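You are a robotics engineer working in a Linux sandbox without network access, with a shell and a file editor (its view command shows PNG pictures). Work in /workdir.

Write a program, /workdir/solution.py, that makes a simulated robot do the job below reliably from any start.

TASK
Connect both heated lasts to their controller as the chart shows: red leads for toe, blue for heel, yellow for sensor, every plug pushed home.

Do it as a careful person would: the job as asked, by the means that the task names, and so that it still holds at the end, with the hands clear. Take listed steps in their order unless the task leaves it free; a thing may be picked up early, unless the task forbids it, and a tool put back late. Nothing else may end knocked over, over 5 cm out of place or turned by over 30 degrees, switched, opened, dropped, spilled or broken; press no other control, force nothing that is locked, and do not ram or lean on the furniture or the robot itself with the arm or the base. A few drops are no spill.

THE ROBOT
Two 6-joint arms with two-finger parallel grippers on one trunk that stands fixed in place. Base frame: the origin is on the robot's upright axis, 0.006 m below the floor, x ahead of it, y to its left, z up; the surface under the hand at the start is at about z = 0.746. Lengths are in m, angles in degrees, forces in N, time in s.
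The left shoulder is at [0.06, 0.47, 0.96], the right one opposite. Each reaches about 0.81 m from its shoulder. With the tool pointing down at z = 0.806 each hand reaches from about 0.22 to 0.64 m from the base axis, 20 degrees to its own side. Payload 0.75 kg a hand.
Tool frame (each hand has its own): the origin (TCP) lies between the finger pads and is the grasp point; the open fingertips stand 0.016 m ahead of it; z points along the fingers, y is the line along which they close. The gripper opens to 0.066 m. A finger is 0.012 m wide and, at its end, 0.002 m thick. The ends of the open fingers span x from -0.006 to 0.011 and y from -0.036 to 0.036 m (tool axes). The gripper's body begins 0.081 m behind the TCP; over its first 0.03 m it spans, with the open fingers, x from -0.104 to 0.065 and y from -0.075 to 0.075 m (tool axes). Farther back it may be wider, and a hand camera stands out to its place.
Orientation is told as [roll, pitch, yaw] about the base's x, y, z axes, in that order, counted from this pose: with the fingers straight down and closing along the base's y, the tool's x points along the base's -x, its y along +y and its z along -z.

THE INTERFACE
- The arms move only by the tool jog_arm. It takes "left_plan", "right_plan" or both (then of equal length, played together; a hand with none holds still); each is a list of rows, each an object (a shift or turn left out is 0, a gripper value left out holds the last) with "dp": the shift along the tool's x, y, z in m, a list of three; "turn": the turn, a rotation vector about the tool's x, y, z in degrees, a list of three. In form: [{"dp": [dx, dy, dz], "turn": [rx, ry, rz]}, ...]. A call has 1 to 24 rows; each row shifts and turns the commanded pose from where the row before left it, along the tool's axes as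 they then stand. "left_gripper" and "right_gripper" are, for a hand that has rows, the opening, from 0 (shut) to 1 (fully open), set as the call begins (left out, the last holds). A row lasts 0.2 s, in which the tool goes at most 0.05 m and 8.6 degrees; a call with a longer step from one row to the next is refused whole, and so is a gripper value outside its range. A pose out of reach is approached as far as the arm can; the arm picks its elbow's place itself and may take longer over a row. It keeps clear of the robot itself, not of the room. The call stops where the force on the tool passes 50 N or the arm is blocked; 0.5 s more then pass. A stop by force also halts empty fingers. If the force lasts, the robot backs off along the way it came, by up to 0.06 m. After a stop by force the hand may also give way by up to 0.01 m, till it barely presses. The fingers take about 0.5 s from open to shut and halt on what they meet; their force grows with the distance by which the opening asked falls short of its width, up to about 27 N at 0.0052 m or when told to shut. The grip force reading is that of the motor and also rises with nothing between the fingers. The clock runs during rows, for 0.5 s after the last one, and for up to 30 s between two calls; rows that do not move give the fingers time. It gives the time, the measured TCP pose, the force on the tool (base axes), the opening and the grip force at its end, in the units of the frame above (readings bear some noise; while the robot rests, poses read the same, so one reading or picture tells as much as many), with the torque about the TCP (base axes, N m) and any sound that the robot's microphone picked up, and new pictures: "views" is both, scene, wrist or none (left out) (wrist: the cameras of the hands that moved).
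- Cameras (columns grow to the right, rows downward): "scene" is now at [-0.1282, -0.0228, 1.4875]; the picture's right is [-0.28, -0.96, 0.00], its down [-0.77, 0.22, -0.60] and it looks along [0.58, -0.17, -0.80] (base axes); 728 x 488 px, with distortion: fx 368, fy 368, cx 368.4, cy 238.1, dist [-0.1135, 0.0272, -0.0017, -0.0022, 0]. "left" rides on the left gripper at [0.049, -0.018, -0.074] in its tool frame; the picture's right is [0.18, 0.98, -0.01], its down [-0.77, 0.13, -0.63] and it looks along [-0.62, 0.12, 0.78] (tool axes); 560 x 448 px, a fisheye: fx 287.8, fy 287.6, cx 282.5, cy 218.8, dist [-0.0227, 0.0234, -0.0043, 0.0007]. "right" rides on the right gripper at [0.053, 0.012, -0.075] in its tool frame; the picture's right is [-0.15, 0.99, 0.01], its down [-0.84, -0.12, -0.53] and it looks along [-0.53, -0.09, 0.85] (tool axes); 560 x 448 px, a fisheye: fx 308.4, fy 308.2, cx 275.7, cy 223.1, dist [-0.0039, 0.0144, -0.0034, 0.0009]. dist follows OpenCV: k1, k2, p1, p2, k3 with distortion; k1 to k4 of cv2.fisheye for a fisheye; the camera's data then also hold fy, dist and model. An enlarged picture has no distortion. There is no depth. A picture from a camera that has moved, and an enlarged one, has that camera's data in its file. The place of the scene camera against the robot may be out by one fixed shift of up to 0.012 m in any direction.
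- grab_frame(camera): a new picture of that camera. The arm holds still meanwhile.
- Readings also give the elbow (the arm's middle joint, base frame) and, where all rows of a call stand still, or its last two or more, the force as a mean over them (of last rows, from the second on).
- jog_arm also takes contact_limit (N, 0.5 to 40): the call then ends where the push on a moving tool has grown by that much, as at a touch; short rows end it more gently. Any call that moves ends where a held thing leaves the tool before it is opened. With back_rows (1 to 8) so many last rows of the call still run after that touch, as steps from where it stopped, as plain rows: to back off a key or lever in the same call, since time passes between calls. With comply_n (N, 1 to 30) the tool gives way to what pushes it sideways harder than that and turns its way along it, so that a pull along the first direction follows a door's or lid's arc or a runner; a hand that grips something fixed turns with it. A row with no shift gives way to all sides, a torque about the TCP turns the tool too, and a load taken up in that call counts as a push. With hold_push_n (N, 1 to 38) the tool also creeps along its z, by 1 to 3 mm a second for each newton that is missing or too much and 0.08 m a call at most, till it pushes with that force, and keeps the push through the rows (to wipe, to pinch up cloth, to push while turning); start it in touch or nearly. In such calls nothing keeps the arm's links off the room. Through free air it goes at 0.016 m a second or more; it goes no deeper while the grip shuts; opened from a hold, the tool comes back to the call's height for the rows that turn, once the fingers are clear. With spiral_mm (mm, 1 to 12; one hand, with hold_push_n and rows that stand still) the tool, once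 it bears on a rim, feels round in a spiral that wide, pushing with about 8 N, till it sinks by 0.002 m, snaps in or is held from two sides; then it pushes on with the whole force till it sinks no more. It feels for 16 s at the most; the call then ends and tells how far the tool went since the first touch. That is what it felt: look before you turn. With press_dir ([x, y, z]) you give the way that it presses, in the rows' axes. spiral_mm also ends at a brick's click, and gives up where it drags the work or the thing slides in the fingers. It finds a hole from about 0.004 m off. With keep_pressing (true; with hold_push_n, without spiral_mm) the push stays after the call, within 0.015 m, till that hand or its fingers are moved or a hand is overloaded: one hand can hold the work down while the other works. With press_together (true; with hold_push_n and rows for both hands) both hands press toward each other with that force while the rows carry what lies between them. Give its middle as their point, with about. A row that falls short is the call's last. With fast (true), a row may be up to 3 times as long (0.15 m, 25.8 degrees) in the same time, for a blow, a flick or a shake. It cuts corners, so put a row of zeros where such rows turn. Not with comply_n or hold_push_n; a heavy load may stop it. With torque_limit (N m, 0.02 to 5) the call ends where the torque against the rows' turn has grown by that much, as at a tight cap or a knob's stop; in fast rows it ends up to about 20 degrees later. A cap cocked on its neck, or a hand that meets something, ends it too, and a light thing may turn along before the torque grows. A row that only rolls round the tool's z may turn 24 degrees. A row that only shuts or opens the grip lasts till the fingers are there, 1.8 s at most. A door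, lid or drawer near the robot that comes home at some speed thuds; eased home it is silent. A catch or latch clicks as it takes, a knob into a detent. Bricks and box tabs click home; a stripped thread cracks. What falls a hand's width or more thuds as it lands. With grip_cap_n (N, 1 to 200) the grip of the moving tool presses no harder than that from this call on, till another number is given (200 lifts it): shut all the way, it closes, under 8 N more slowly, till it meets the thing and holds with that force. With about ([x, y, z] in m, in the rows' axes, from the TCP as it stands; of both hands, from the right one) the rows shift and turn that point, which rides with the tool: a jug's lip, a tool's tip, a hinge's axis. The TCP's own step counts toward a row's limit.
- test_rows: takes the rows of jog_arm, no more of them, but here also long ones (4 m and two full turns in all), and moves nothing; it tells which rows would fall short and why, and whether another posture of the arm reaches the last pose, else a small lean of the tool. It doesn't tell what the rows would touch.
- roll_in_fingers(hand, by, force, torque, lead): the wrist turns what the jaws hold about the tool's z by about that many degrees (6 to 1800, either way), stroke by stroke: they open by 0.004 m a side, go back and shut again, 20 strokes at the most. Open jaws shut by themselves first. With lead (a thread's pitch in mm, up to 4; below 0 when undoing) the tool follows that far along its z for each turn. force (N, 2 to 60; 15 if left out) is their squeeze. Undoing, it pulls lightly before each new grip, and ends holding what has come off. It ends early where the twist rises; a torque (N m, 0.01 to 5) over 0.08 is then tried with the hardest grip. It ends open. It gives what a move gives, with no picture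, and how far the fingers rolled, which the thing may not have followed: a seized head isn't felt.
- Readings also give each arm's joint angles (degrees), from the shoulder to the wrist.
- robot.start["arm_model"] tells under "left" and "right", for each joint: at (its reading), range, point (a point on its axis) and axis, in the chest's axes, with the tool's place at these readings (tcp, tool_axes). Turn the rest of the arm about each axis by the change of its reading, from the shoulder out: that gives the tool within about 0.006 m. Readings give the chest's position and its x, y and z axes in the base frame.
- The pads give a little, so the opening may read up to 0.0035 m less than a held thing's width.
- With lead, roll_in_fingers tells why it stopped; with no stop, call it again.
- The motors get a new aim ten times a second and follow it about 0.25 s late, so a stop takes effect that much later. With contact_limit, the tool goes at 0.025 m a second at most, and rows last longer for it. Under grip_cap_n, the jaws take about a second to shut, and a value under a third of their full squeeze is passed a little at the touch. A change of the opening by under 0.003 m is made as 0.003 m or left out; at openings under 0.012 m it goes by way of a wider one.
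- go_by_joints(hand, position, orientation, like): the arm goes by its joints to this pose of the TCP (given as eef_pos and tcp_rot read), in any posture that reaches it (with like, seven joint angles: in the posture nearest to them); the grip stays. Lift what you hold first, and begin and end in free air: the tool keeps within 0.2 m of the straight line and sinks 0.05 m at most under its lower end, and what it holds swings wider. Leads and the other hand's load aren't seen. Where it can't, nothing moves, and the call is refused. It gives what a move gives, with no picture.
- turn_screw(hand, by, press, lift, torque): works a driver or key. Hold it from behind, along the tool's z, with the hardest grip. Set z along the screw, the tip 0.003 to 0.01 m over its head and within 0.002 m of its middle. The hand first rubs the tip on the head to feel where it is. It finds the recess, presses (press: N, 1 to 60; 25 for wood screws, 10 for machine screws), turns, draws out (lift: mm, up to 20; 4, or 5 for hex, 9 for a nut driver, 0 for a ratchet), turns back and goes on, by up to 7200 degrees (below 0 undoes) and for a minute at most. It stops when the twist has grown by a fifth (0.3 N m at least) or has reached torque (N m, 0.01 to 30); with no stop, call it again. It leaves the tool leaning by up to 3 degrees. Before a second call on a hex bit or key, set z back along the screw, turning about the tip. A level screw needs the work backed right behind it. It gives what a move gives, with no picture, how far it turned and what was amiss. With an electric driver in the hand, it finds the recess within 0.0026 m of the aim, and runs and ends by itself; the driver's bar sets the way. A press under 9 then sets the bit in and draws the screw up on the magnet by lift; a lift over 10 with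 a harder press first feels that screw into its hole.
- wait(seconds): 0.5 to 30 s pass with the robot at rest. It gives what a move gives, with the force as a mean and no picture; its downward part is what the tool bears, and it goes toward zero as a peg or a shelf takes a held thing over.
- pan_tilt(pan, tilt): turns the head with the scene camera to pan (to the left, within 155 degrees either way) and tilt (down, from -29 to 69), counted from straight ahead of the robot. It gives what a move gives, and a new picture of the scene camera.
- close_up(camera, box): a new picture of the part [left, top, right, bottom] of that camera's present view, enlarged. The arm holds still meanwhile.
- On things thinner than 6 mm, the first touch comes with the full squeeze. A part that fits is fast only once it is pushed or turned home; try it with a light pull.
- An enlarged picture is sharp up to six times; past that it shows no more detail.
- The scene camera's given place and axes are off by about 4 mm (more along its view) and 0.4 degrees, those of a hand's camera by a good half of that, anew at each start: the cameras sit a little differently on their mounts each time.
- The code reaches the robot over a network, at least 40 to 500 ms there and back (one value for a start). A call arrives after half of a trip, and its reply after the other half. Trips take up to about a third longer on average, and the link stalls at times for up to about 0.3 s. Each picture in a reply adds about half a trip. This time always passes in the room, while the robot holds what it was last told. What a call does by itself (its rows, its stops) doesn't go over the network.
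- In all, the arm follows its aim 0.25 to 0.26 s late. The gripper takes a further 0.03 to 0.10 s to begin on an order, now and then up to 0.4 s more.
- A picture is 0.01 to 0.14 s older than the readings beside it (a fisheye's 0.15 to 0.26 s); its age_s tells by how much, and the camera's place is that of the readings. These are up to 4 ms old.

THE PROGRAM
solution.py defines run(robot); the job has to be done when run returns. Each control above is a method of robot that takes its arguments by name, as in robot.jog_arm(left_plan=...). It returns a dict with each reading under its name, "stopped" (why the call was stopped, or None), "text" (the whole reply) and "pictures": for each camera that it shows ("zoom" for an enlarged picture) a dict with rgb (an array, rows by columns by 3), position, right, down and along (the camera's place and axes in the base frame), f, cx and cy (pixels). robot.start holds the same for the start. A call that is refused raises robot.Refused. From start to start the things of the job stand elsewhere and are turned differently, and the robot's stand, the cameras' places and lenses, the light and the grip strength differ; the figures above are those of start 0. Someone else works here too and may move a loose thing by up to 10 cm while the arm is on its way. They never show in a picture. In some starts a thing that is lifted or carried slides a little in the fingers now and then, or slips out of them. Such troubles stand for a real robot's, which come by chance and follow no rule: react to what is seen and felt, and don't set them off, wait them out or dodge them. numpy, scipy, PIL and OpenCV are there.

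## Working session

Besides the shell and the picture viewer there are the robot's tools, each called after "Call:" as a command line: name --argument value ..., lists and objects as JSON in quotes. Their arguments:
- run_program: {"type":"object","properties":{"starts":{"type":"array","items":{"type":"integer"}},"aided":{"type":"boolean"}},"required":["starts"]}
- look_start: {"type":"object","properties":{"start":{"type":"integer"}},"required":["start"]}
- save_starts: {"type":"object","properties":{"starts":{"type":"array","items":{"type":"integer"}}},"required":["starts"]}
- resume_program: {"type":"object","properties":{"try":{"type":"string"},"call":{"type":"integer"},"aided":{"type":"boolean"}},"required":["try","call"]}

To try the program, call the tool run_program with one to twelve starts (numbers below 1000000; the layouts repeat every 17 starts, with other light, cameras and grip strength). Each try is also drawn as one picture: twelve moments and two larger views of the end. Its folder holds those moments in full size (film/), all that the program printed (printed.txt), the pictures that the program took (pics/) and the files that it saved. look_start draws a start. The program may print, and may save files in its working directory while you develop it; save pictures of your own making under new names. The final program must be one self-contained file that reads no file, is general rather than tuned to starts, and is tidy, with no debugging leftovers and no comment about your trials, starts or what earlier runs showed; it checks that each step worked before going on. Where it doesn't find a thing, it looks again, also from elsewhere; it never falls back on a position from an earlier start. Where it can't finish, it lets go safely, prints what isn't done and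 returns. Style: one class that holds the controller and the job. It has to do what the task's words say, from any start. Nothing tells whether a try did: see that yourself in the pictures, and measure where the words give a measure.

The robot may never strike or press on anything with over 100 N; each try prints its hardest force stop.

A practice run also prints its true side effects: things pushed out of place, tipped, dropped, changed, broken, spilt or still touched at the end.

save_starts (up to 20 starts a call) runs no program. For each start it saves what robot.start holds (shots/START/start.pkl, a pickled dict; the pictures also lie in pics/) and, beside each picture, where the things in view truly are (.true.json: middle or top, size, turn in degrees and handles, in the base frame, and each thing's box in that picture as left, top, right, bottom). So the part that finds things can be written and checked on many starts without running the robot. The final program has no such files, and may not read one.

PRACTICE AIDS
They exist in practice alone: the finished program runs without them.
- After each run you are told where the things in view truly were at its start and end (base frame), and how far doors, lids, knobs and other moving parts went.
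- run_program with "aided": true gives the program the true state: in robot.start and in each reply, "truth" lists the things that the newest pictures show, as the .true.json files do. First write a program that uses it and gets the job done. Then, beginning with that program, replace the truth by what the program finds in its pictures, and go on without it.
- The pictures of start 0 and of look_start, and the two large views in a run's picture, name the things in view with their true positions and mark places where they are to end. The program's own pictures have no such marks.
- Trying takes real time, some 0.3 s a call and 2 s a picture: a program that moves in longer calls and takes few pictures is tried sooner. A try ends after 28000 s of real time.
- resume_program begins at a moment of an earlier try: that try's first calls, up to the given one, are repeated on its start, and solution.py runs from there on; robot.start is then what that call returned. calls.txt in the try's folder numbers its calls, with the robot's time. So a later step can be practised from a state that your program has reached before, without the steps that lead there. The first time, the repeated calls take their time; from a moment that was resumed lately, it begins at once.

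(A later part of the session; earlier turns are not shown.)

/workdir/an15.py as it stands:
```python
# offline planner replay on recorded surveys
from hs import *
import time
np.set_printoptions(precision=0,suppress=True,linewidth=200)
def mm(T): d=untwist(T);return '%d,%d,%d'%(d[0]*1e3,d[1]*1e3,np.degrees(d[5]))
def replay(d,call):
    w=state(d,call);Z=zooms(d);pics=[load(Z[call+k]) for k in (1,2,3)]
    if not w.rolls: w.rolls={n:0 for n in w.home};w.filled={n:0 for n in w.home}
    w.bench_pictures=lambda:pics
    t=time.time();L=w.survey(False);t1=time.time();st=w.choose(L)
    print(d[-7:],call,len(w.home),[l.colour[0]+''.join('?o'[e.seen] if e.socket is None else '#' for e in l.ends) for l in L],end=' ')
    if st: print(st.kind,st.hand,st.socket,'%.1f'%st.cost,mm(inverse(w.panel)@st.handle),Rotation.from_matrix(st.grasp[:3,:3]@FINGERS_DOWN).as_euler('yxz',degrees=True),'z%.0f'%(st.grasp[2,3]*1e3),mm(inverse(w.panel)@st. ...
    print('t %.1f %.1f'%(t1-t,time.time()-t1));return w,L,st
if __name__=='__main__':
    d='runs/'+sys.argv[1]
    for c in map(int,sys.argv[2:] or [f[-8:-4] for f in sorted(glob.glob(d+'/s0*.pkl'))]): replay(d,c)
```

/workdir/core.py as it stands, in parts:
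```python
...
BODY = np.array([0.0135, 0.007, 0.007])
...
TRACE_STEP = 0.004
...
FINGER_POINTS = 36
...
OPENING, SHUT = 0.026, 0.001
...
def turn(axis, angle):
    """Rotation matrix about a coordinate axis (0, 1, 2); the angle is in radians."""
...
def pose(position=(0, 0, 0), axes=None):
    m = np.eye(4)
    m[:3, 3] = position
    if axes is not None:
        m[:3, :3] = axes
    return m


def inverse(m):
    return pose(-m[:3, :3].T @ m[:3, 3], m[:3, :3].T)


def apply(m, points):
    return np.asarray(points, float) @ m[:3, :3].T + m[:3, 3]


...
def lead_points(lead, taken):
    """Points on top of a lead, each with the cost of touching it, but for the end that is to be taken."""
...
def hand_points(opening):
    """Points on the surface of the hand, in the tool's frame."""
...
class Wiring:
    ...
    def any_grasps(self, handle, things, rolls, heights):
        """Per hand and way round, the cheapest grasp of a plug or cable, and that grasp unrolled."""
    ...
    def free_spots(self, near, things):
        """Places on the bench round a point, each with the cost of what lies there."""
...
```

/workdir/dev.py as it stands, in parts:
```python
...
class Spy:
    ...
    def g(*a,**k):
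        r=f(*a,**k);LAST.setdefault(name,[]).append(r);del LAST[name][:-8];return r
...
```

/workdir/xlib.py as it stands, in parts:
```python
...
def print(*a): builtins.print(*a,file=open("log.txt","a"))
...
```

View /workdir/v/m.png

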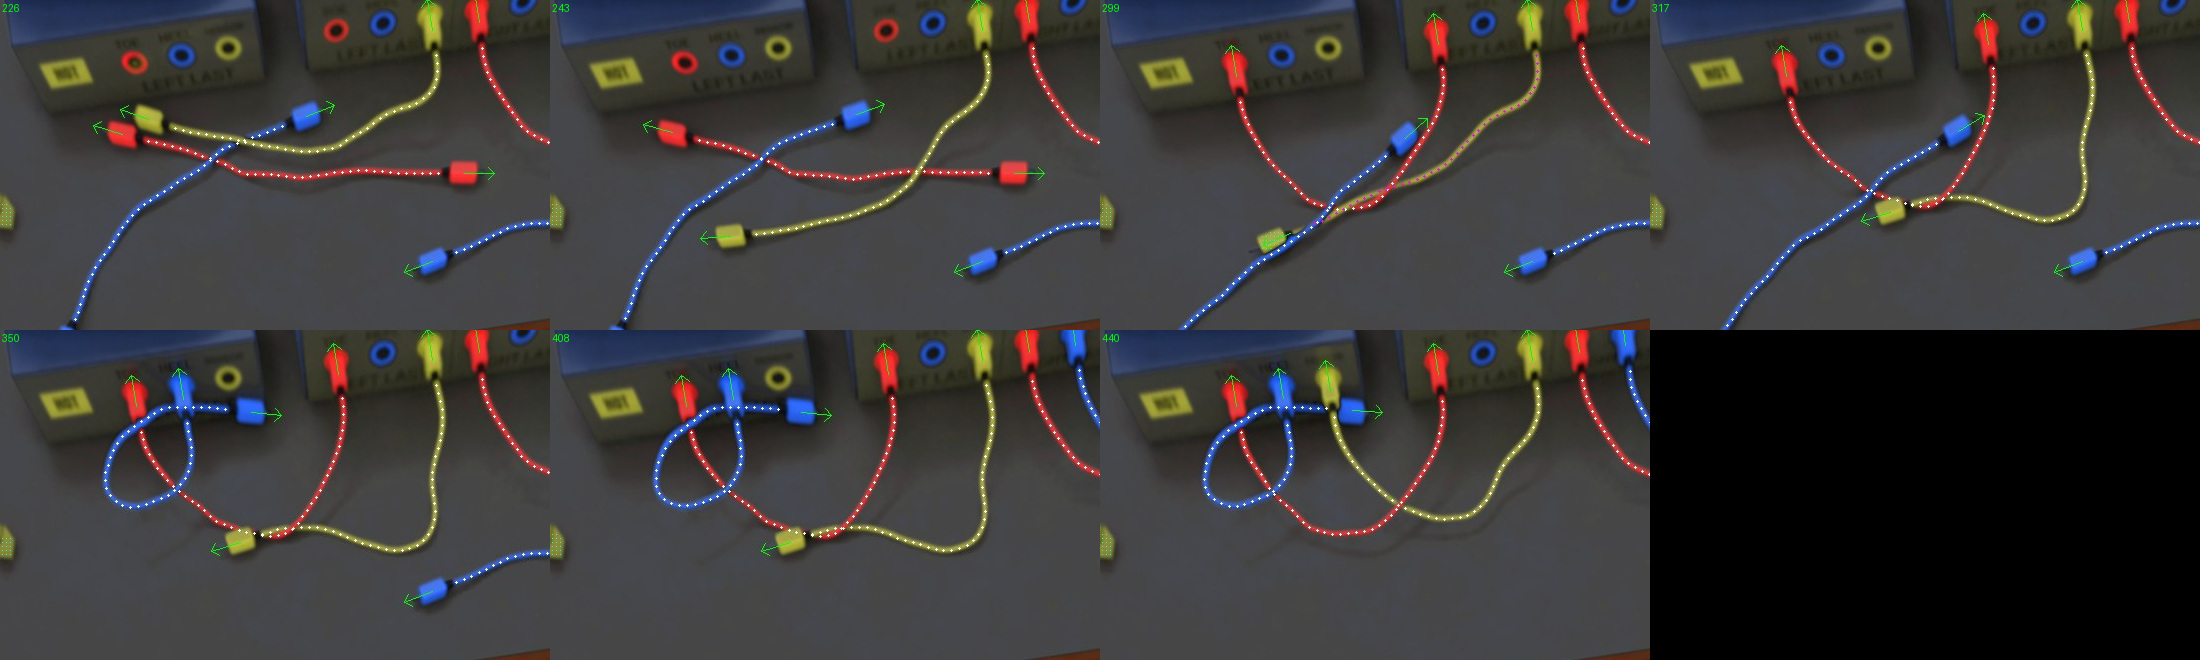

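```bash
cd /workdir && cat > an21.py <<'E'
from an15 import *
w,L,st=replay('runs/034_start258',344)
t=pose([0,0,-.002])@st.handle@st.grasp
print('low',apply(t,hand_points(OPENING))[:-FINGER_POINTS,2].min()-w.bench,{k[1]:round(v,1) for k,v in w.reach_costs.items() if k[0]=='right' and k[2]==11})
for c in (347,437):
    w,L,st=replay('runs/034_start243',c)
    lead=[l for l in L if l.colour=='blue' and any(e.socket==1 for e in l.ends)][0]
    end=[e for e in lead.ends if e.socket is None][0];o=slice(None,None,1 if end is lead.ends[0] else -1)
    course,shown=lead.course[o],lead.shown[o];plug=end.plug
    things=np.concatenate([w.clutter]+[lead_points(x,end) for x in L])
    print(mm(inverse(w.panel)@plug),len(course),[ (round(g[0],1),g[1]) for g in w.any_grasps(plug,things,(0,-12,12,-22,22,-32,32,45,-45,55,-55),(0.001,0.0055))])
    things=things[cdist(things[:,:3],course).min(1)>1e-6]
    for n in range(5,len(course)-12,5):
        ahead,tail=course[n-3]-course[n+3],np.linalg.norm(plug[:3,3]-course[n])
        handle=pose([*course[n,:2],w.bench+BODY[2]*w.scale],turn(2,np.arctan2(ahead[1],ahead[0])))
        G=w.any_grasps(handle,things,[0],[-.001]);G2=w.any_grasps(handle,things,[-12,12,-22,22],[-.001])
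        gain=max([np.linalg.norm(plug[:3,3]-s)-tail for s,_ in w.free_spots(course[n],things) if (len(course)-n)*TRACE_STEP-np.linalg.norm(s-course[-1])>.025] or [-1])
        print(n,mm(inverse(w.panel)@handle),'z%.0f'%((course[n,2]-w.bench)*1e3),shown[n],'tail %.3f gain %.3f'%(tail,gain),[round(float(g[0]),1) for g in G],[round(float(g[0]),1) for g in G2])
E
python an21.py
```

```text
tart258 344 9 ['r##', 'r##', 'b##', 'bo?', 'y##', 'yo#'] direct right 11 0.8 -163,-330,-93 [-44.   0.  -0.] z10  t 1.0 0.0
low 0.017525701200568067 {15: np.float64(inf), 20: np.float64(inf), 25: np.float64(inf), 30: np.float64(inf), 35: np.float64(inf), 40: np.float64(0.9), 44: np.float64(0.8)}
tart243 347 8 ['r##', 'r##', 'boo', 'bo#', 'y##', 'y#o'] direct right 7 0.2 -212,51,102 [-35.   0.  -0.] z11  t 1.0 1.5
-7,202,-104 82 []
5 6,247,-102 z5 True tail 0.047 gain 0.234 [] []
10 9,266,-99 z5 True tail 0.067 gain 0.200 [] []
15 11,286,-83 z5 True tail 0.087 gain 0.194 [] []
20 5,305,-67 z5 True tail 0.104 gain 0.162 [] []
25 -3,323,-60 z5 True tail 0.122 gain 0.131 [] []
30 -15,339,-43 z5 True tail 0.138 gain 0.096 [] []
35 -32,350,-29 z5 True tail 0.151 gain 0.072 [] [1.0, 3.5]
40 -50,357,-6 z5 True tail 0.162 gain 0.033 [0.3, 1.6] [0.4, 1.3]
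45 -69,352,35 z5 True tail 0.163 gain 0.009 [0.1, 0.8] [0.2, 1.1]
50 -81,336,68 z6 True tail 0.154 gain 0.004 [1.5, 2.3] [0.2, 0.9]
55 -84,315,87 z11 True tail 0.137 gain -0.027 [1.1, 1.5] [1.2, 1.3]
60 -85,295,95 z18 True tail 0.122 gain -1.000 [7.5, 1.2] [7.9, 7.9]
65 -80,278,117 z26 True tail 0.107 gain -1.000 [7.6, 7.5] [8.1, 7.7]
tart243 437 11 ['r##', 'r##', 'b##', 'bo#', 'y##', 'y##'] t 1.0 0.7
-5,200,-103 82 []
5 5,246,-101 z5 True tail 0.047 gain 0.236 [] []
10 9,266,-99 z5 True tail 0.067 gain 0.201 [] []
15 10,285,-84 z5 True tail 0.087 gain 0.196 [] []
20 5,305,-68 z5 True tail 0.105 gain 0.163 [] []
25 -2,323,-61 z5 True tail 0.123 gain 0.132 [] []
30 -14,339,-47 z5 True tail 0.139 gain 0.097 [] []
35 -29,352,-26 z5 True tail 0.153 gain 0.072 [] [1.2, 3.9]
40 -48,358,-6 z5 True tail 0.163 gain 0.034 [0.3, 1.8] [0.4, 1.4]
45 -67,354,34 z5 True tail 0.165 gain 0.009 [0.1, 0.8] [0.2, 1.1]
50 -80,337,65 z6 True tail 0.156 gain 0.005 [1.5, 2.3] [0.2, 0.9]
55 -84,317,85 z11 True tail 0.140 gain -0.027 [1.3, 2.8] [1.2, 1.2]
60 -85,296,91 z18 True tail 0.125 gain -1.000 [7.6, 2.4] [7.6, 7.9]
65 -81,279,116 z26 True tail 0.110 gain -1.000 [7.4, 7.5] [8.1, 3.8]
```

```bash
cd /workdir && ls && wc -l vis.py lead.py arm.py job.py dev.py && cat b.sh
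```

```text
an0.py
an1.py
an10.py
an11.py
an12.py
an13.py
an14.py
an15.py
an16.py
an17.py
an18.py
an19.py
an2.py
an20.py
an21.py
an3.py
an4.py
an5.py
an6.py
an7.py
an8.py
an9.py
arm.py
b.sh
core.py
dat.py
dev.py
dl.py
dv.py
ed.py
exp.py
exp2.py
hs.py
job.py
kin.py
lay.pkl
lead.py
lg.sh
mo.sh
mont.py
pics
plot.py
ps.py
res.py
runs
shots
sm.sh
solution.py
start0
tops.py
v
vis.py
xlib.py
  483 vis.py
  180 lead.py
  132 arm.py
  847 job.py
  126 dev.py
 1768 total
#!/bin/sh
cd /workdir
cat vis.py lead.py arm.py job.py > core.py
if [ "$1" = final ]; then cp core.py solution.py; else cat core.py dev.py $1 > solution.py; fi
python -c "import ast;ast.parse(open('solution.py').read())"
```

```bash
cd /workdir && sed -n 1,520p job.py
```

```text
# ---------------------------------------------------------------- the job

class Wiring:
    """Drives the two arms and plugs the six leads in."""

    def __init__(self, robot):
        self.robot, self.state = robot, robot.start
        self.setbacks = (RuntimeError, robot.Refused)
        self.lenses = dict(robot.start["pictures"])
        self.arms = {hand: SimpleNamespace(
            shoulder=np.add(robot.start["chest position"], robot.start["arm_model"][hand]["point"][1]),
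            mount=inverse(self.read_pose(hand)) @ camera_pose(self.lenses[hand]),
            errors=np.zeros(len(ERROR_WIDTHS)), bias=np.zeros(6), stiction=STICTION.copy(),
            command=None, held=None, cant=0.0) for hand in HANDS}
        self.panel = self.scale = self.row = self.bench = None
        self.filled = {}  # the sockets with a plug in them, and how far it stands out
        self.rolls = {}  # how each of those plugs is turned about its pin
        self.home = set()  # the sockets whose plug has snapped in
        self.sounds = collections.Counter()
        self.attempts = collections.Counter()
        self.tried = []
        self.clutter = np.zeros((0, 4))
        self.reach_costs = {}

    # ------------------------------------------------------------ where the hands are

    def note(self, reply):
        """Keeps the readings of a reply and counts the plugs heard to snap in or pop out."""
        self.state = reply
        for line in reply["text"].splitlines():
            if line.startswith("heard"):
                self.sounds.update({sound: line.count(sound) for sound in ("snap", "pop")})

    def read_pose(self, hand):
        axes = Rotation.from_euler("xyz", self.state[f"{hand}_tcp_rot"], degrees=True).as_matrix()
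        return pose(self.state[f"{hand}_eef_pos"], axes @ FINGERS_DOWN)

    def read_joints(self, hand):
        return backward(self.arms[hand].shoulder, self.read_pose(hand))

    def true_shoulder(self, hand):
        return self.arms[hand].shoulder + self.arms[hand].errors[:3]

    def tool(self, hand):
        """Where the tool truly is, by its readings and what has been learnt of their errors."""
        arm = self.arms[hand]
        return true_tool(arm.shoulder, self.read_joints(hand), arm.errors)

    def mount(self, hand):
        return self.arms[hand].mount @ twist(self.arms[hand].errors[15:])

    def camera(self, hand):
        return self.tool(hand) @ self.mount(hand)

    def joints_for(self, hand, tool):
        """What the joints read when the tool truly has that pose."""
        shoulder, errors = self.true_shoulder(hand), self.arms[hand].errors
        q = backward(shoulder, tool) - errors[3:9]
        return q - errors[9:15] * forward(shoulder, q)[1][2]

    # ------------------------------------------------------------ moving

    def send(self, hand, path, opening=None):
        """Plays motor aims, one a row; raises RuntimeError if the arm is stopped on the way."""
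        arm = self.arms[hand]
        aims = [arm.command]
        for q in np.unwrap([arm.command, *path], axis=0)[1:]:
            size = row_count(forward(arm.shoulder, aims[-1])[0], forward(arm.shoulder, q)[0])
            size = max(size, 4 * np.abs(q - aims[-1]).max())
            aims.extend(np.linspace(aims[-1], q, int(size / 1.15) + 2)[1:])
        aims.append(aims[-1])
        poses = [forward(arm.shoulder, q)[0] for q in aims]
        steps = [untwist(inverse(a) @ b) for a, b in itertools.pairwise(poses)]
        grip = {} if opening is None else {f"{hand}_gripper": opening / FULL_OPENING}
        for first in range(0, len(steps), 24):
            rows = [{"dp": x[:3].tolist(), "turn": np.degrees(x[3:]).tolist()} for x in steps[first:first + 24]]
            self.note(self.robot.jog_arm(**{f"{hand}_plan": rows}, **grip))
            arm.command = aims[first + len(rows)]
            if self.state["stopped"]:
                arm.command = self.aim(hand, self.read_joints(hand), 0)
                raise RuntimeError(self.state["stopped"])

    def aim(self, hand, q, way):
        """The motor aims that bring the soft, sticky joints to q when they move that way."""
        arm = self.arms[hand]
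        return q + SAG * forward(arm.shoulder, q)[1][2] + arm.bias + arm.stiction * way

    def follow(self, hand, poses, pace=1.0, opening=None, learn=True):
        """Moves through true poses of the tool, easing in and out, and learns from what it misses by."""
        arm = self.arms[hand]
        path = np.unwrap([self.read_joints(hand)] + [self.joints_for(hand, tool) for tool in poses], axis=0)
        marks = np.cumsum([0] + [row_count(a, b) + 1e-6 for a, b in itertools.pairwise([self.tool(hand), *poses])])
        legs = int(marks[-1] / pace / 18) + 1
        count = int(marks[-1] / pace / legs) + 5
        speeds = np.minimum(np.minimum(np.arange(1, count + 1) / 3, np.arange(count, 0, -1) / 5), 1)
        shares = speeds / speeds.sum()
        for leg in range(legs):
            places = (leg + np.r_[0, np.cumsum(shares)]) * marks[-1] / legs
            qs = np.stack([np.interp(places, marks, angles) for angles in path.T], 1)
            ways = np.clip(np.diff(qs, axis=0) / shares[:, None] / np.radians(0.04), -1, 1)
            self.send(hand, [self.aim(hand, q, way) for q, way in zip(qs, [ways[0], *ways])], opening)
        miss = path[-1] - self.read_joints(hand)
        if learn and np.abs(miss[:3]).max() < np.radians(1.2):
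            miss = np.clip(miss, -0.008, 0.008)
            miss[:3] *= np.abs(path[-1] - path[0])[:3] > np.radians(0.15)
            arm.bias += (0.35 if pace < 0.5 else 0.15) * miss
            if pace < 0.5:
                arm.stiction = np.clip(arm.stiction + 0.05 * miss * ways[-1], 0.75 * STICTION, 1.35 * STICTION)

    def move(self, hand, tool, learn=True):
        self.follow(hand, [tool], 0.4, learn=learn)

    def grip(self, hand, opening):
        self.send(hand, [self.arms[hand].command] * 3, opening)

    def relax(self, hand):
        """Takes the push off the joints."""
        self.send(hand, np.linspace(self.arms[hand].command, self.aim(hand, self.read_joints(hand), 0), 5)[1:])

    def push(self, hand, force, point, axes):
        """Aims the motors so that a point of the tool presses with that force while the tool keeps these axes."""
        q, shoulder = self.read_joints(hand), self.true_shoulder(hand)
        tool = pose(apply(self.tool(hand), point) + 0.003 * unit(force) - axes @ point, axes)
        ahead = self.joints_for(hand, tool)
        lag = forward(shoulder, backward(shoulder, tool))[1].T @ np.r_[force, np.cross(axes @ point, force)] / STIFFNESS
        aim = self.aim(hand, ahead, np.clip((ahead - q) / np.radians(0.1), -1, 1))
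        lag *= min((MOST_LAG - (aim - q)[0] * np.sign(lag[0])) / abs(lag[0]), 1)
        self.send(hand, np.linspace(self.arms[hand].command, aim + lag, 4)[1:])

    def clearance(self, points):
        """The least distance of points from the equipment, the plugs in it and the robot's deck."""
        plugs = [PLUGGED + [0, self.row[socket], 0] for socket in self.filled]
        return np.minimum(box_clearance(apply(inverse(self.panel), points), np.array([*UNITS, *plugs])),
                          box_clearance(points, DECK))

    def travel(self, hand, goal, opening=None, anchor=None, margin=0.025):
        """Goes to a pose over an arc that clears the equipment and the leads and keeps a plugged lead slack."""
        shoulder, held = self.true_shoulder(hand), self.arms[hand].held
        shape = np.r_[hand_points(OPENING), [apply(np.eye(4) if held is None else held, [0.028, 0, 0])]]

        def lack(room, wanted):
            ends = np.minimum(np.where(PROGRESS < 0.5, room[0], room[-1]), wanted)
            return np.max(ends + (wanted - ends) * BULGE ** 2 - room)

        def cost(arc):
            points = np.array([apply(tool, shape) for tool in arc.tools])
            slack = 0 if anchor is None else lack(CABLE - np.linalg.norm(arc.tools[:, :3, 3] - anchor, axis=1), 0.03)
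            return (np.linalg.norm(arc.shift * [1.5, 1.5, 1]) + 30 * lack(self.clearance(points), margin)
                    + 10 * lack(points[..., 2].min(1) - self.bench, 0.085 if held is None else 0.06)
                    + 40 * lack(arc.spare, 0.005) + 5 * slack)

        best = min(arcs(shoulder, self.tool(hand), goal), key=cost)
        self.follow(hand, best.tools[1:], 1 if held is None else 0.8, opening)

    def park(self, hand):
        """Takes the hand to its own side, clear of the work and out of the head camera's view of it."""
        arm, parked = self.arms[hand], pose(PARKED[hand], FINGERS_DOWN)
        if self.panel is not None:
            self.travel(hand, parked)
        self.note(self.robot.go_by_joints(hand=hand, position=list(PARKED[hand]), orientation=[0, 0, 0],
                                          like=[0, -20, 0, 110, 0, 90, 0]))
        arm.command = backward(arm.shoulder, parked)

    # ------------------------------------------------------------ looking

    def picture(self, camera):
        return self.robot.grab_frame(camera=camera)["pictures"][camera]

    def close_up(self, camera, points):
        """An enlarged picture that holds these points of the camera's frame."""
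        pixels = project(self.lenses[camera], points)
        size = np.array(self.lenses[camera]["rgb"].shape[1::-1])
        low = np.clip(pixels.min(0), 0, size - 60)
        high = np.clip(pixels.max(0), low + 60, size)
        return self.robot.close_up(camera=camera, box=[int(x) for x in (*low, *high)])["pictures"]["zoom"]

    def look_at(self, hand, point):
        """An enlarged picture round a point of the tool's frame."""
        middle = apply(inverse(self.mount(hand)), point)
        return self.close_up(hand, middle + 0.3 * middle[2] * np.array([[1, 1, 0], [-1, -1, 0]]))

    def turn_head(self, pan, tilt):
        self.state = self.robot.pan_tilt(pan=pan, tilt=tilt)
        self.lenses["scene"] = self.state["pictures"]["scene"]

    def bench_pictures(self):
        """Enlarged pictures of the left, middle and right of the bench."""
        to_camera = inverse(camera_pose(self.lenses["scene"]))
        return [self.close_up("scene", apply(to_camera, [[0.2, left, 0.74], [0.2, right, 0.74],
                                                         [0.7, left, 0.8], [0.7, right, 0.8]]))
                for left, right in ((0.6, 0.15), (0.2, -0.28), (-0.22, -0.66))]

    def find_panel(self):
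        """Finds the row of sockets, turning the head if the first view does not show enough of it."""
        for pan, tilt in ((-4, 50), (6, 46), (-14, 46), (-4, 56)):
            self.turn_head(pan, tilt)
            pics = self.bench_pictures()
            marks = [(k, camera_pose(pic)[:3, :3] @ rays(pic, pixel)[0])
                     for pic in pics for k, pixel in ring_marks(pic)]
            found = marks and fit_panel(np.array(pics[0]["position"]), *map(np.array, zip(*marks)), 0.782)
            if found and len(found[2]) >= 9:
                self.panel, self.scale = found[:2]
                self.row = socket_row(self.scale)
                self.bench = self.panel[2, 3] - SOCKET_HEIGHT * self.scale
                return
        raise RuntimeError("the sockets were not found")

    def calibrate(self, hand):
        """Looks at the sockets from several postures to learn how the arm's readings are off."""
        arm, sightings = self.arms[hand], []
        side = np.sign(arm.shoulder[1])
        views = ((0.25, 40, 0, 0), (0.1, 45, 25, 45), (0.07, 50, 10, -40), (0.27, 25, -15, -45), (0.24, 30, 5, 60),
                 (0.12, 35, 30, 0), (0.26, 50, -20, 10), (0.2, 45, 20, -20), (0.14, 50, 15, 20), (0.28, 40, 20, 30))

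        def residuals(errors):
            mount = arm.mount @ twist(errors[15:])
            return np.ravel([untwist(inverse(place) @ true_tool(arm.shoulder, q, errors) @ mount @ seen)
                             / [0.0012, 0.001, 0.001, 0.005, 0.03, 0.006] for q, seen, place in sightings])

        for y, lean, roll, spin in views:
            lean, roll, spin = np.radians([lean, -side * roll, side * spin])
            axes = turn(0, roll) @ turn(1, -lean) @ FINGERS_DOWN @ turn(2, spin)
            tool = self.panel @ pose([-0.04, side * y, 0.02], axes) @ pose([0, 0, -0.09])
            room = self.clearance(apply(tool, hand_points(FULL_OPENING)))
            tool = pose(self.panel[:3, 0] * min(room - 0.05, 0)) @ tool
            if len(sightings) == 6 or not np.isfinite(self.posture_cost(hand, tool)):
                continue
            with contextlib.suppress(*self.setbacks):
                self.travel(hand, tool, FULL_OPENING, margin=0.045)
            pic, pivot = self.picture(hand), [0, side * y, 0]
            camera = match_rings(pic, inverse(self.panel) @ self.camera(hand), self.row, pivot)
            if camera is None:
                continue
            camera, shares = fit_rings(pic, camera, self.row, self.scale, pivot, [0.01, 0.01, 0.01, 0.05, 0.08, 0.05])
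            if (shares > 0.4).sum() >= 3:
                middle = pose([0, np.average(self.row, weights=shares ** 2), 0])
                sightings.append((self.read_joints(hand), inverse(camera) @ middle, self.panel @ middle))
                for cut in (80, 25, 8, 4):
                    arm.errors = robust_fit(residuals, arm.errors, ERROR_WIDTHS, cut, 1)
        self.withdraw(hand)
        if len(sightings) < 2:
            raise RuntimeError(f"the {hand} hand's camera did not find the sockets")

    def socket_pose(self, socket):
        """The pose of a plug that is home in that socket."""
        return self.panel @ pose([-BODY[0] * self.scale, self.row[socket], 0])

    def loose_plugs(self, view, colour):
        """The plugs of a colour that lie before or beside the equipment."""
        def in_front(places):
            local = apply(inverse(self.panel), places)
            return (local[:, 0] < -0.004) | ((np.abs(local[:, 1]) > 0.45) & (local[:, 0] < 0.1))

        return find_plugs(view, colour, self.bench + BODY[2] * self.scale, self.scale, in_front)

    def hand_view(self, hand, place, reach):
        level = self.bench + BODY[2] * self.scale
        return top_view([self.picture(hand)], [self.camera(hand)], level, place - reach, place + reach)

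    def check_sockets(self, pics):
        """Sees which of the plugs put in are still there, and which has come loose if one was heard to."""
        bare, seen = set(), {}
        for pic in pics:
            for k, pixel in ring_marks(pic):
                spot = on_plane(inverse(self.panel) @ camera_pose(pic), rays(pic, pixel), 0)[0]
                bare |= {n for n in range(k, 12, 3) if np.hypot(spot[1] - self.row[n], spot[2]) < 0.004}
        for socket in self.filled:
            views = [(pic, inverse(camera_pose(pic)) @ self.socket_pose(socket)) for pic in pics]
            pic, plug = min(views, key=lambda v: abs(project(v[0], v[1][:3, 3])[0] - v[0]["rgb"].shape[1] / 2))
            out = standoff(pic, COLOURS[socket % 3], plug, self.scale)
< truncated lines 273-293 >
...     leads = self.join_ends(view, plugs)
        self.clutter = other_things(view, leads, self.bench, self.panel)
        return leads

    def search(self, plugs, hints):
        """Adds the plugs that the hands' cameras find, first where the cables lead and then along the bench."""
        for along in [apply(inverse(self.panel), hint)[1] for hint in hints] + [0.35, 0.1, -0.1, -0.35]:
            if sum(map(len, plugs.values())) + len(self.filled) >= 12:
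                return
            x, y, _ = apply(self.panel, [-0.2, along, 0])
            hand = HANDS[int(y < 0)]
            tool = pose([np.clip(x, 0.27, 0.42), y, self.bench + 0.19], turn(1, 0.45) @ FINGERS_DOWN)
            if np.isfinite(self.posture_cost(hand, tool)):
                with contextlib.suppress(*self.setbacks):
                    self.travel(hand, tool, FULL_OPENING)
                view = self.hand_view(hand, tool[:3, 3], 0.2)
                for colour, known in plugs.items():
                    known += [plug for plug in self.loose_plugs(view, colour)
                              if all(np.linalg.norm((plug - other)[:3, 3]) > 0.018 for other in known)]
                self.withdraw(hand)

    def join_ends(self, view, plugs):
        """Pairs loose plugs and filled sockets into leads by following the cables; a hidden end is guessed."""
        leads, eye = [], view["position"]
        for k, colour in enumerate(COLOURS):
            ends = [SimpleNamespace(plug=plug, socket=None, seen=True, start=cable_start(plug, self.scale))
                    for plug in plugs[colour]]
            for socket in set(self.filled) & set(range(k, 12, 3)):
                plug = self.socket_pose(socket)
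                shown = pose(eye + (plug[:3, 3] - eye) * view["f"] / 1000 / (eye[2] - plug[2, 3]), plug[:3, :3])
                ends.append(SimpleNamespace(plug=plug, socket=socket, seen=True, start=cable_start(shown, self.scale)))
            for pair, trace in pair_ends(view, colour, ends):
                course = lift_course(trace, pair, eye, self.bench)
                shown = sample(cable_map(view, colour), project(view, apply(inverse(camera_pose(view)), course)))
                if len(pair) == 1:
                    guess = pose(course[-1], turn(2, np.angle(trace[-1] - trace[-8]))) @ pose([0.022, 0, 0.0025])
                    pair.append(SimpleNamespace(plug=guess, socket=None, seen=False))
                leads.append(SimpleNamespace(colour=colour, ends=pair, course=course,
                                             shown=ndimage.uniform_filter1d(shown, 5) > 0.6))
        return leads

    # ------------------------------------------------------------ planning

    def posture_cost(self, hand, tool, opening=OPENING, give=0.0):
        """How awkward a pose of the tool is; infinite if it is out of reach or touches something."""
        spare = spare_reach(self.true_shoulder(hand), apply(tool, [0, 0, -HAND]))
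        if spare + give < 0.003:
            return np.inf
        points = apply(tool, hand_points(opening))
        room = min(self.clearance(points[:-FINGER_POINTS]), self.clearance(points[-FINGER_POINTS:]) + 0.004)
        q = np.degrees(self.joints_for(hand, tool))
        twisted = max(abs(q[3]), abs(q[5]))
        if (room + give < 0.005 or points[:-FINGER_POINTS, 2].min() < self.bench + 0.018
                or twisted > 168 + 2000 * give or not 10 < q[4] < 122):
            return np.inf
        return (max(1 - spare / 0.02, 0) ** 2 * 2 + max(1 - room / 0.015, 0) * 1.5
                + max(twisted - 155, 0) / 10 + max(22 - q[4], 0) / 12)

    def best_roll(self, hand, socket, held, give=0.0):
        """The cost and the roll about the pin with which a plug held so is best put in."""
        lever = self.row[socket] - apply(inverse(self.panel), self.arms[hand].shoulder)[1]
        options = []
        for roll in np.sign(lever) * np.radians([0, 10, 20, 28, 35, 42]):
            tool = self.socket_pose(socket) @ pose(axes=turn(0, roll)) @ inverse(held)
            cost = max(self.posture_cost(hand, pose(-self.panel[:3, 0] * back) @ tool, 0.016, give)
                       for back in (0.002, 0.045))
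            options.append((cost + (roll / 0.6) ** 2 + 4 * max(abs(lever) - 0.35, 0), roll))
        return min(options)

    def crowding(self, tool, things):
        """The cost of what the hand would touch or, worse, catch between its fingers."""
        things = things[things[:, 2] > apply(tool, hand_points(OPENING))[:, 2].min()]
        local = apply(inverse(tool), things[:, :3])
        depth = np.clip(FINGERTIP - local[:, 2], 0, None)
        aside = np.maximum(np.abs(local[:, 0]) - 0.006 - 0.3 * depth, local[:, 2] - FINGERTIP)
        beyond = np.abs(local[:, 1]) - OPENING / 2
        touched = np.minimum(np.maximum(aside, beyond - 0.002 - 0.32 * depth), box_clearance(local[:, None], PALM))
        costs = np.maximum(things[:, 3] * ease(1 - touched / 0.004), 7 * ease(1 - np.maximum(aside, beyond) / 0.004))
        return np.max(costs, initial=0)

    def grasp_cost(self, hand, tool, things):
        cost = self.posture_cost(hand, tool)
        if np.isfinite(cost):
            cost = max(cost, self.posture_cost(hand, pose(0.03 * way_up(tool)) @ tool)) + self.crowding(tool, things)
        return cost

    def repeats(self, kind, handle):
        """The cost of trying a kind of step at a place where it has been tried before."""
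        return 3 * sum(step.kind == kind and np.linalg.norm((step.handle - handle)[:3, 3]) < 0.015
                       for step in self.tried)

    def plan_direct(self, plug, socket, things, ways=((0, 0.0015), (-10, 0.0005), (10, 0.0005), (0, 0.0055))):
        """The cheapest hand and grasp that take a plug from where it lies straight into its socket."""
        best = SimpleNamespace(cost=np.inf)
        for hand, lean in itertools.product(HANDS, (15, 20, 25, 30, 35, 40, 44)):
            if (hand, lean, socket) not in self.reach_costs:
                held = inverse(grip_pose(np.radians(lean), 0, 0.0015, self.scale))
                self.reach_costs[hand, lean, socket] = self.best_roll(hand, socket, held)[0] + ((lean - 32) / 20) ** 2
            for roll, above in ways:
                cost = self.reach_costs[hand, lean, socket] + abs(roll) / 10 + 1.2 * (above > 0.002)
                if cost < best.cost:
                    grasp = grip_pose(*np.radians([lean, roll]), above, self.scale)
                    cost += self.grasp_cost(hand, plug @ grasp, things)
                    if cost < best.cost:
                        best = SimpleNamespace(cost=cost, hand=hand, handle=plug, grasp=grasp)
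        return best

    def any_grasps(self, handle, things, rolls, heights):
        """Per hand and way round, the cheapest grasp of a plug or cable, and that grasp unrolled."""
        grasps = {}
        for hand, flip, lean, roll, above in itertools.product(HANDS, (0, np.pi), (-15, 0, 15, 30, 42), rolls, heights):
            cost = (roll / 25) ** 2 + 60 * above + flip / 6 + abs(lean - 15) / 80
            least = grasps.get((hand, flip), (np.inf,))[0]
            if cost < least and (roll == 0 or above < 0.002):
                grasp, unrolled = (pose(axes=turn(2, flip)) @ grip_pose(*np.radians([lean, r]), above, self.scale)
                                   for r in (roll, 0))
                cost += self.grasp_cost(hand, handle @ grasp, things)
                if cost < least:
                    grasps[hand, flip] = (cost, hand, grasp, unrolled)
        return list(grasps.values())

    def astray(self, point, socket):
        """The cost of leaving a plug far from its socket or among the other last's leads."""
        y, goal = apply(inverse(self.panel), point)[1], self.row[socket]
        return 8 * max(abs(y - goal) - 0.08, 0) + 20 * max(-y * np.sign(goal), 0)

    def free_spots(self, near, things):
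        """Places on the bench round a point, each with the cost of what lies there."""
        middle = apply(inverse(self.panel), near)[1]
        for x, y in itertools.product((-0.09, -0.125, -0.16, -0.2), middle + np.arange(-0.24, 0.25, 0.04)):
            spot = apply(self.panel, [x, y, (BODY[2] - SOCKET_HEIGHT) * self.scale])
            if abs(y) < BENCH_SIDE - 0.06:
                gaps = np.linalg.norm(things[:, :2] - spot[:2], axis=1)
                yield spot, np.max(things[:, 3] * (2 - gaps / 0.02), initial=0) + 4 * np.linalg.norm(spot - near)

    def plan_transfer(self, handle, grasps, places, best):
        """The cheapest of these grasps and places, unless the best plan so far is cheaper."""
        for (first, hand, grasp, unrolled), (second, place) in itertools.product(grasps, places):
            if first + second < best.cost:
                swing = self.joints_for(hand, place @ unrolled) - self.joints_for(hand, handle @ grasp)
                cost = first + second + self.posture_cost(hand, place @ unrolled) + 0.3 * swing[5] ** 2
                if cost < best.cost:
                    best = SimpleNamespace(cost=cost, hand=hand, handle=handle, grasp=grasp, place=place)
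        return best

    def plan_shift(self, plug, course, socket, things):
        """A grasp and a free place from which an awkwardly lying plug can then be taken properly."""
        places = []
        for (spot, cost), veer in itertools.product(self.free_spots(plug[:3, 3], things), (0, -0.8, 0.8)):
            outward, span = spot - course[len(course) // 2], np.linalg.norm(spot - course[-1])
            place = pose(spot, turn(2, np.arctan2(outward[1], outward[0]) + veer))
            if partner(socket) not in self.filled or span < CABLE - 0.03:
                cost += 1.5 + 0.5 * abs(veer) + 10 * max(0.17 - span, 0) + self.astray(spot, socket)
                places.append((cost + self.plan_direct(place, socket, things, [(0, 0.0015)]).cost, place))
        grasps = self.any_grasps(plug, things, (0, -12, 12, -22, 22, -32, 32), (0.001, 0.0055))
        return self.plan_transfer(plug, grasps, places, SimpleNamespace(cost=np.inf))

    def plan_drag(self, plug, course, shown, socket, things):
        """A grasp of the cable and a place to pull it to, for a plug that cannot be taken where it lies."""
        best = SimpleNamespace(cost=np.inf)
        things = things[cdist(things[:, :3], course).min(1) > 1e-6]
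        flat = np.flatnonzero(shown & (course[:, 2] < self.bench + 0.007))
        snags = (cdist(course[:, :2], things[:, :2]).min(1, initial=1) < 0.005) & (partner(socket) in self.filled)
        for n in flat[(flat >= 5) & (flat < len(course) - 12)][:36:5]:
            ahead, tail = course[n - 3] - course[n + 3], np.linalg.norm(plug[:3, 3] - course[n])
            handle = pose([*course[n, :2], self.bench + BODY[2] * self.scale], turn(2, np.arctan2(ahead[1], ahead[0])))
            grasps, places = self.any_grasps(handle, things, [0], [-0.001]), []
            for spot, cost in self.free_spots(course[n], things) if grasps else ():
                trail = plug[:3, 3] - spot
                slack = (len(course) - n) * TRACE_STEP - np.linalg.norm(spot - course[-1])
                if np.linalg.norm(trail) > tail + 0.035 and (partner(socket) not in self.filled or slack > 0.025):
                    place = pose(spot, turn(2, np.arctan2(trail[1], trail[0])))
                    dragged = place @ pose([tail, 0, 0])
                    cost += (2.5 + self.repeats("drag", handle) + 8 * tail + self.astray(dragged[:3, 3], socket)
                             + 15 * abs((inverse(self.panel) @ dragged)[0, 3] + 0.13) + 3 * snags[n:-12].any())
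                    if cost < best.cost:
                        then = self.plan_direct(dragged, socket, things, [(0, 0.0015)])
                        places.append((cost + min(then.cost, 4) / 2, place))
            best = self.plan_transfer(handle, grasps, places, best)
        return best

    def plan_press(self, socket):
        """A grasp of a plug that is in its socket but not home."""
        plug = self.socket_pose(socket) @ pose([-self.filled.pop(socket), 0, 0], turn(0, self.rolls[socket]))
        plans = []
        for hand, lean in itertools.product(HANDS, (20, 25, 30, 35, 40, 44)):
            grasp = grip_pose(np.radians(lean), 0, 0.0015, self.scale)
            cost = self.posture_cost(hand, plug @ grasp, give=0.003) + ((lean - 32) / 20) ** 2
            plans.append(SimpleNamespace(cost=cost + np.linalg.norm(plug[:3, 3] - self.arms[hand].shoulder), hand=hand,
                                         handle=plug, grasp=grasp, kind="press", socket=socket))
        return min(plans, key=lambda plan: plan.cost)

    def sockets_for(self, lead, leads):
        """Each loose end of a lead with the socket that the chart gives it."""
        def left_of(item):
            return apply(inverse(self.panel), item)[..., 1].mean()

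        loose = sorted((end for end in lead.ends if end.socket is None), key=lambda end: -left_of(end.plug[:3, 3]))
        filled = [end.socket for end in lead.ends if end.socket is not None]
        if filled:
            return [(end, partner(filled[0])) for end in loose if partner(filled[0]) not in self.filled]
        k = COLOURS.index(lead.colour)
        free = [(n, n + 3) for n in (k, k + 6) if not {n, n + 3} & set(self.filled)]
        others = [left_of(other.course) for other in leads if other.colour == lead.colour and other is not lead]
        return list(zip(loose, free[0 if left_of(lead.course) > np.mean(others or [0]) else -1])) if free else []

    def waiting_ends(self, leads):
        """The loose ends with their sockets, each with a delay for moving it and a further one for plugging it in.

        A begun lead comes first, then the one nearest the sockets. A socket waits while another
        plug lies under it, since that plug could no longer be reached.
        """
        places = [(end, apply(inverse(self.panel), end.plug[:3, 3]))
                  for lead in leads for end in lead.ends if end.socket is None and end.seen]
        under = [(end, y) for end, (x, y, _) in places if x > -0.07]
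        for lead in leads:
            depths = np.minimum(-apply(inverse(self.panel), lead.course)[:, 0], 0.15)
            nearest = min(0.15, *(-apply(inverse(self.panel), end.plug[:3, 3])[0] for end in lead.ends))
            begun = any(end.socket is not None for end in lead.ends)
            for end, socket in self.sockets_for(lead, leads):
                delay = 50 * (nearest + depths.mean()) + 0.7 * (3 <= socket < 9) + 4 * (not lead.ends[1].seen)
                delay = (-6 if begun else delay) + 1.5 * self.attempts[socket]
                wait = 24 * any(other is not end and abs(y - self.row[socket]) < 0.07 for other, y in under)
                if not any(other is end for other, _ in under):
                    delay, wait = delay + wait, 0
                if self.attempts[socket] < MOST_ATTEMPTS:
                    yield delay, wait, lead, end, socket
```

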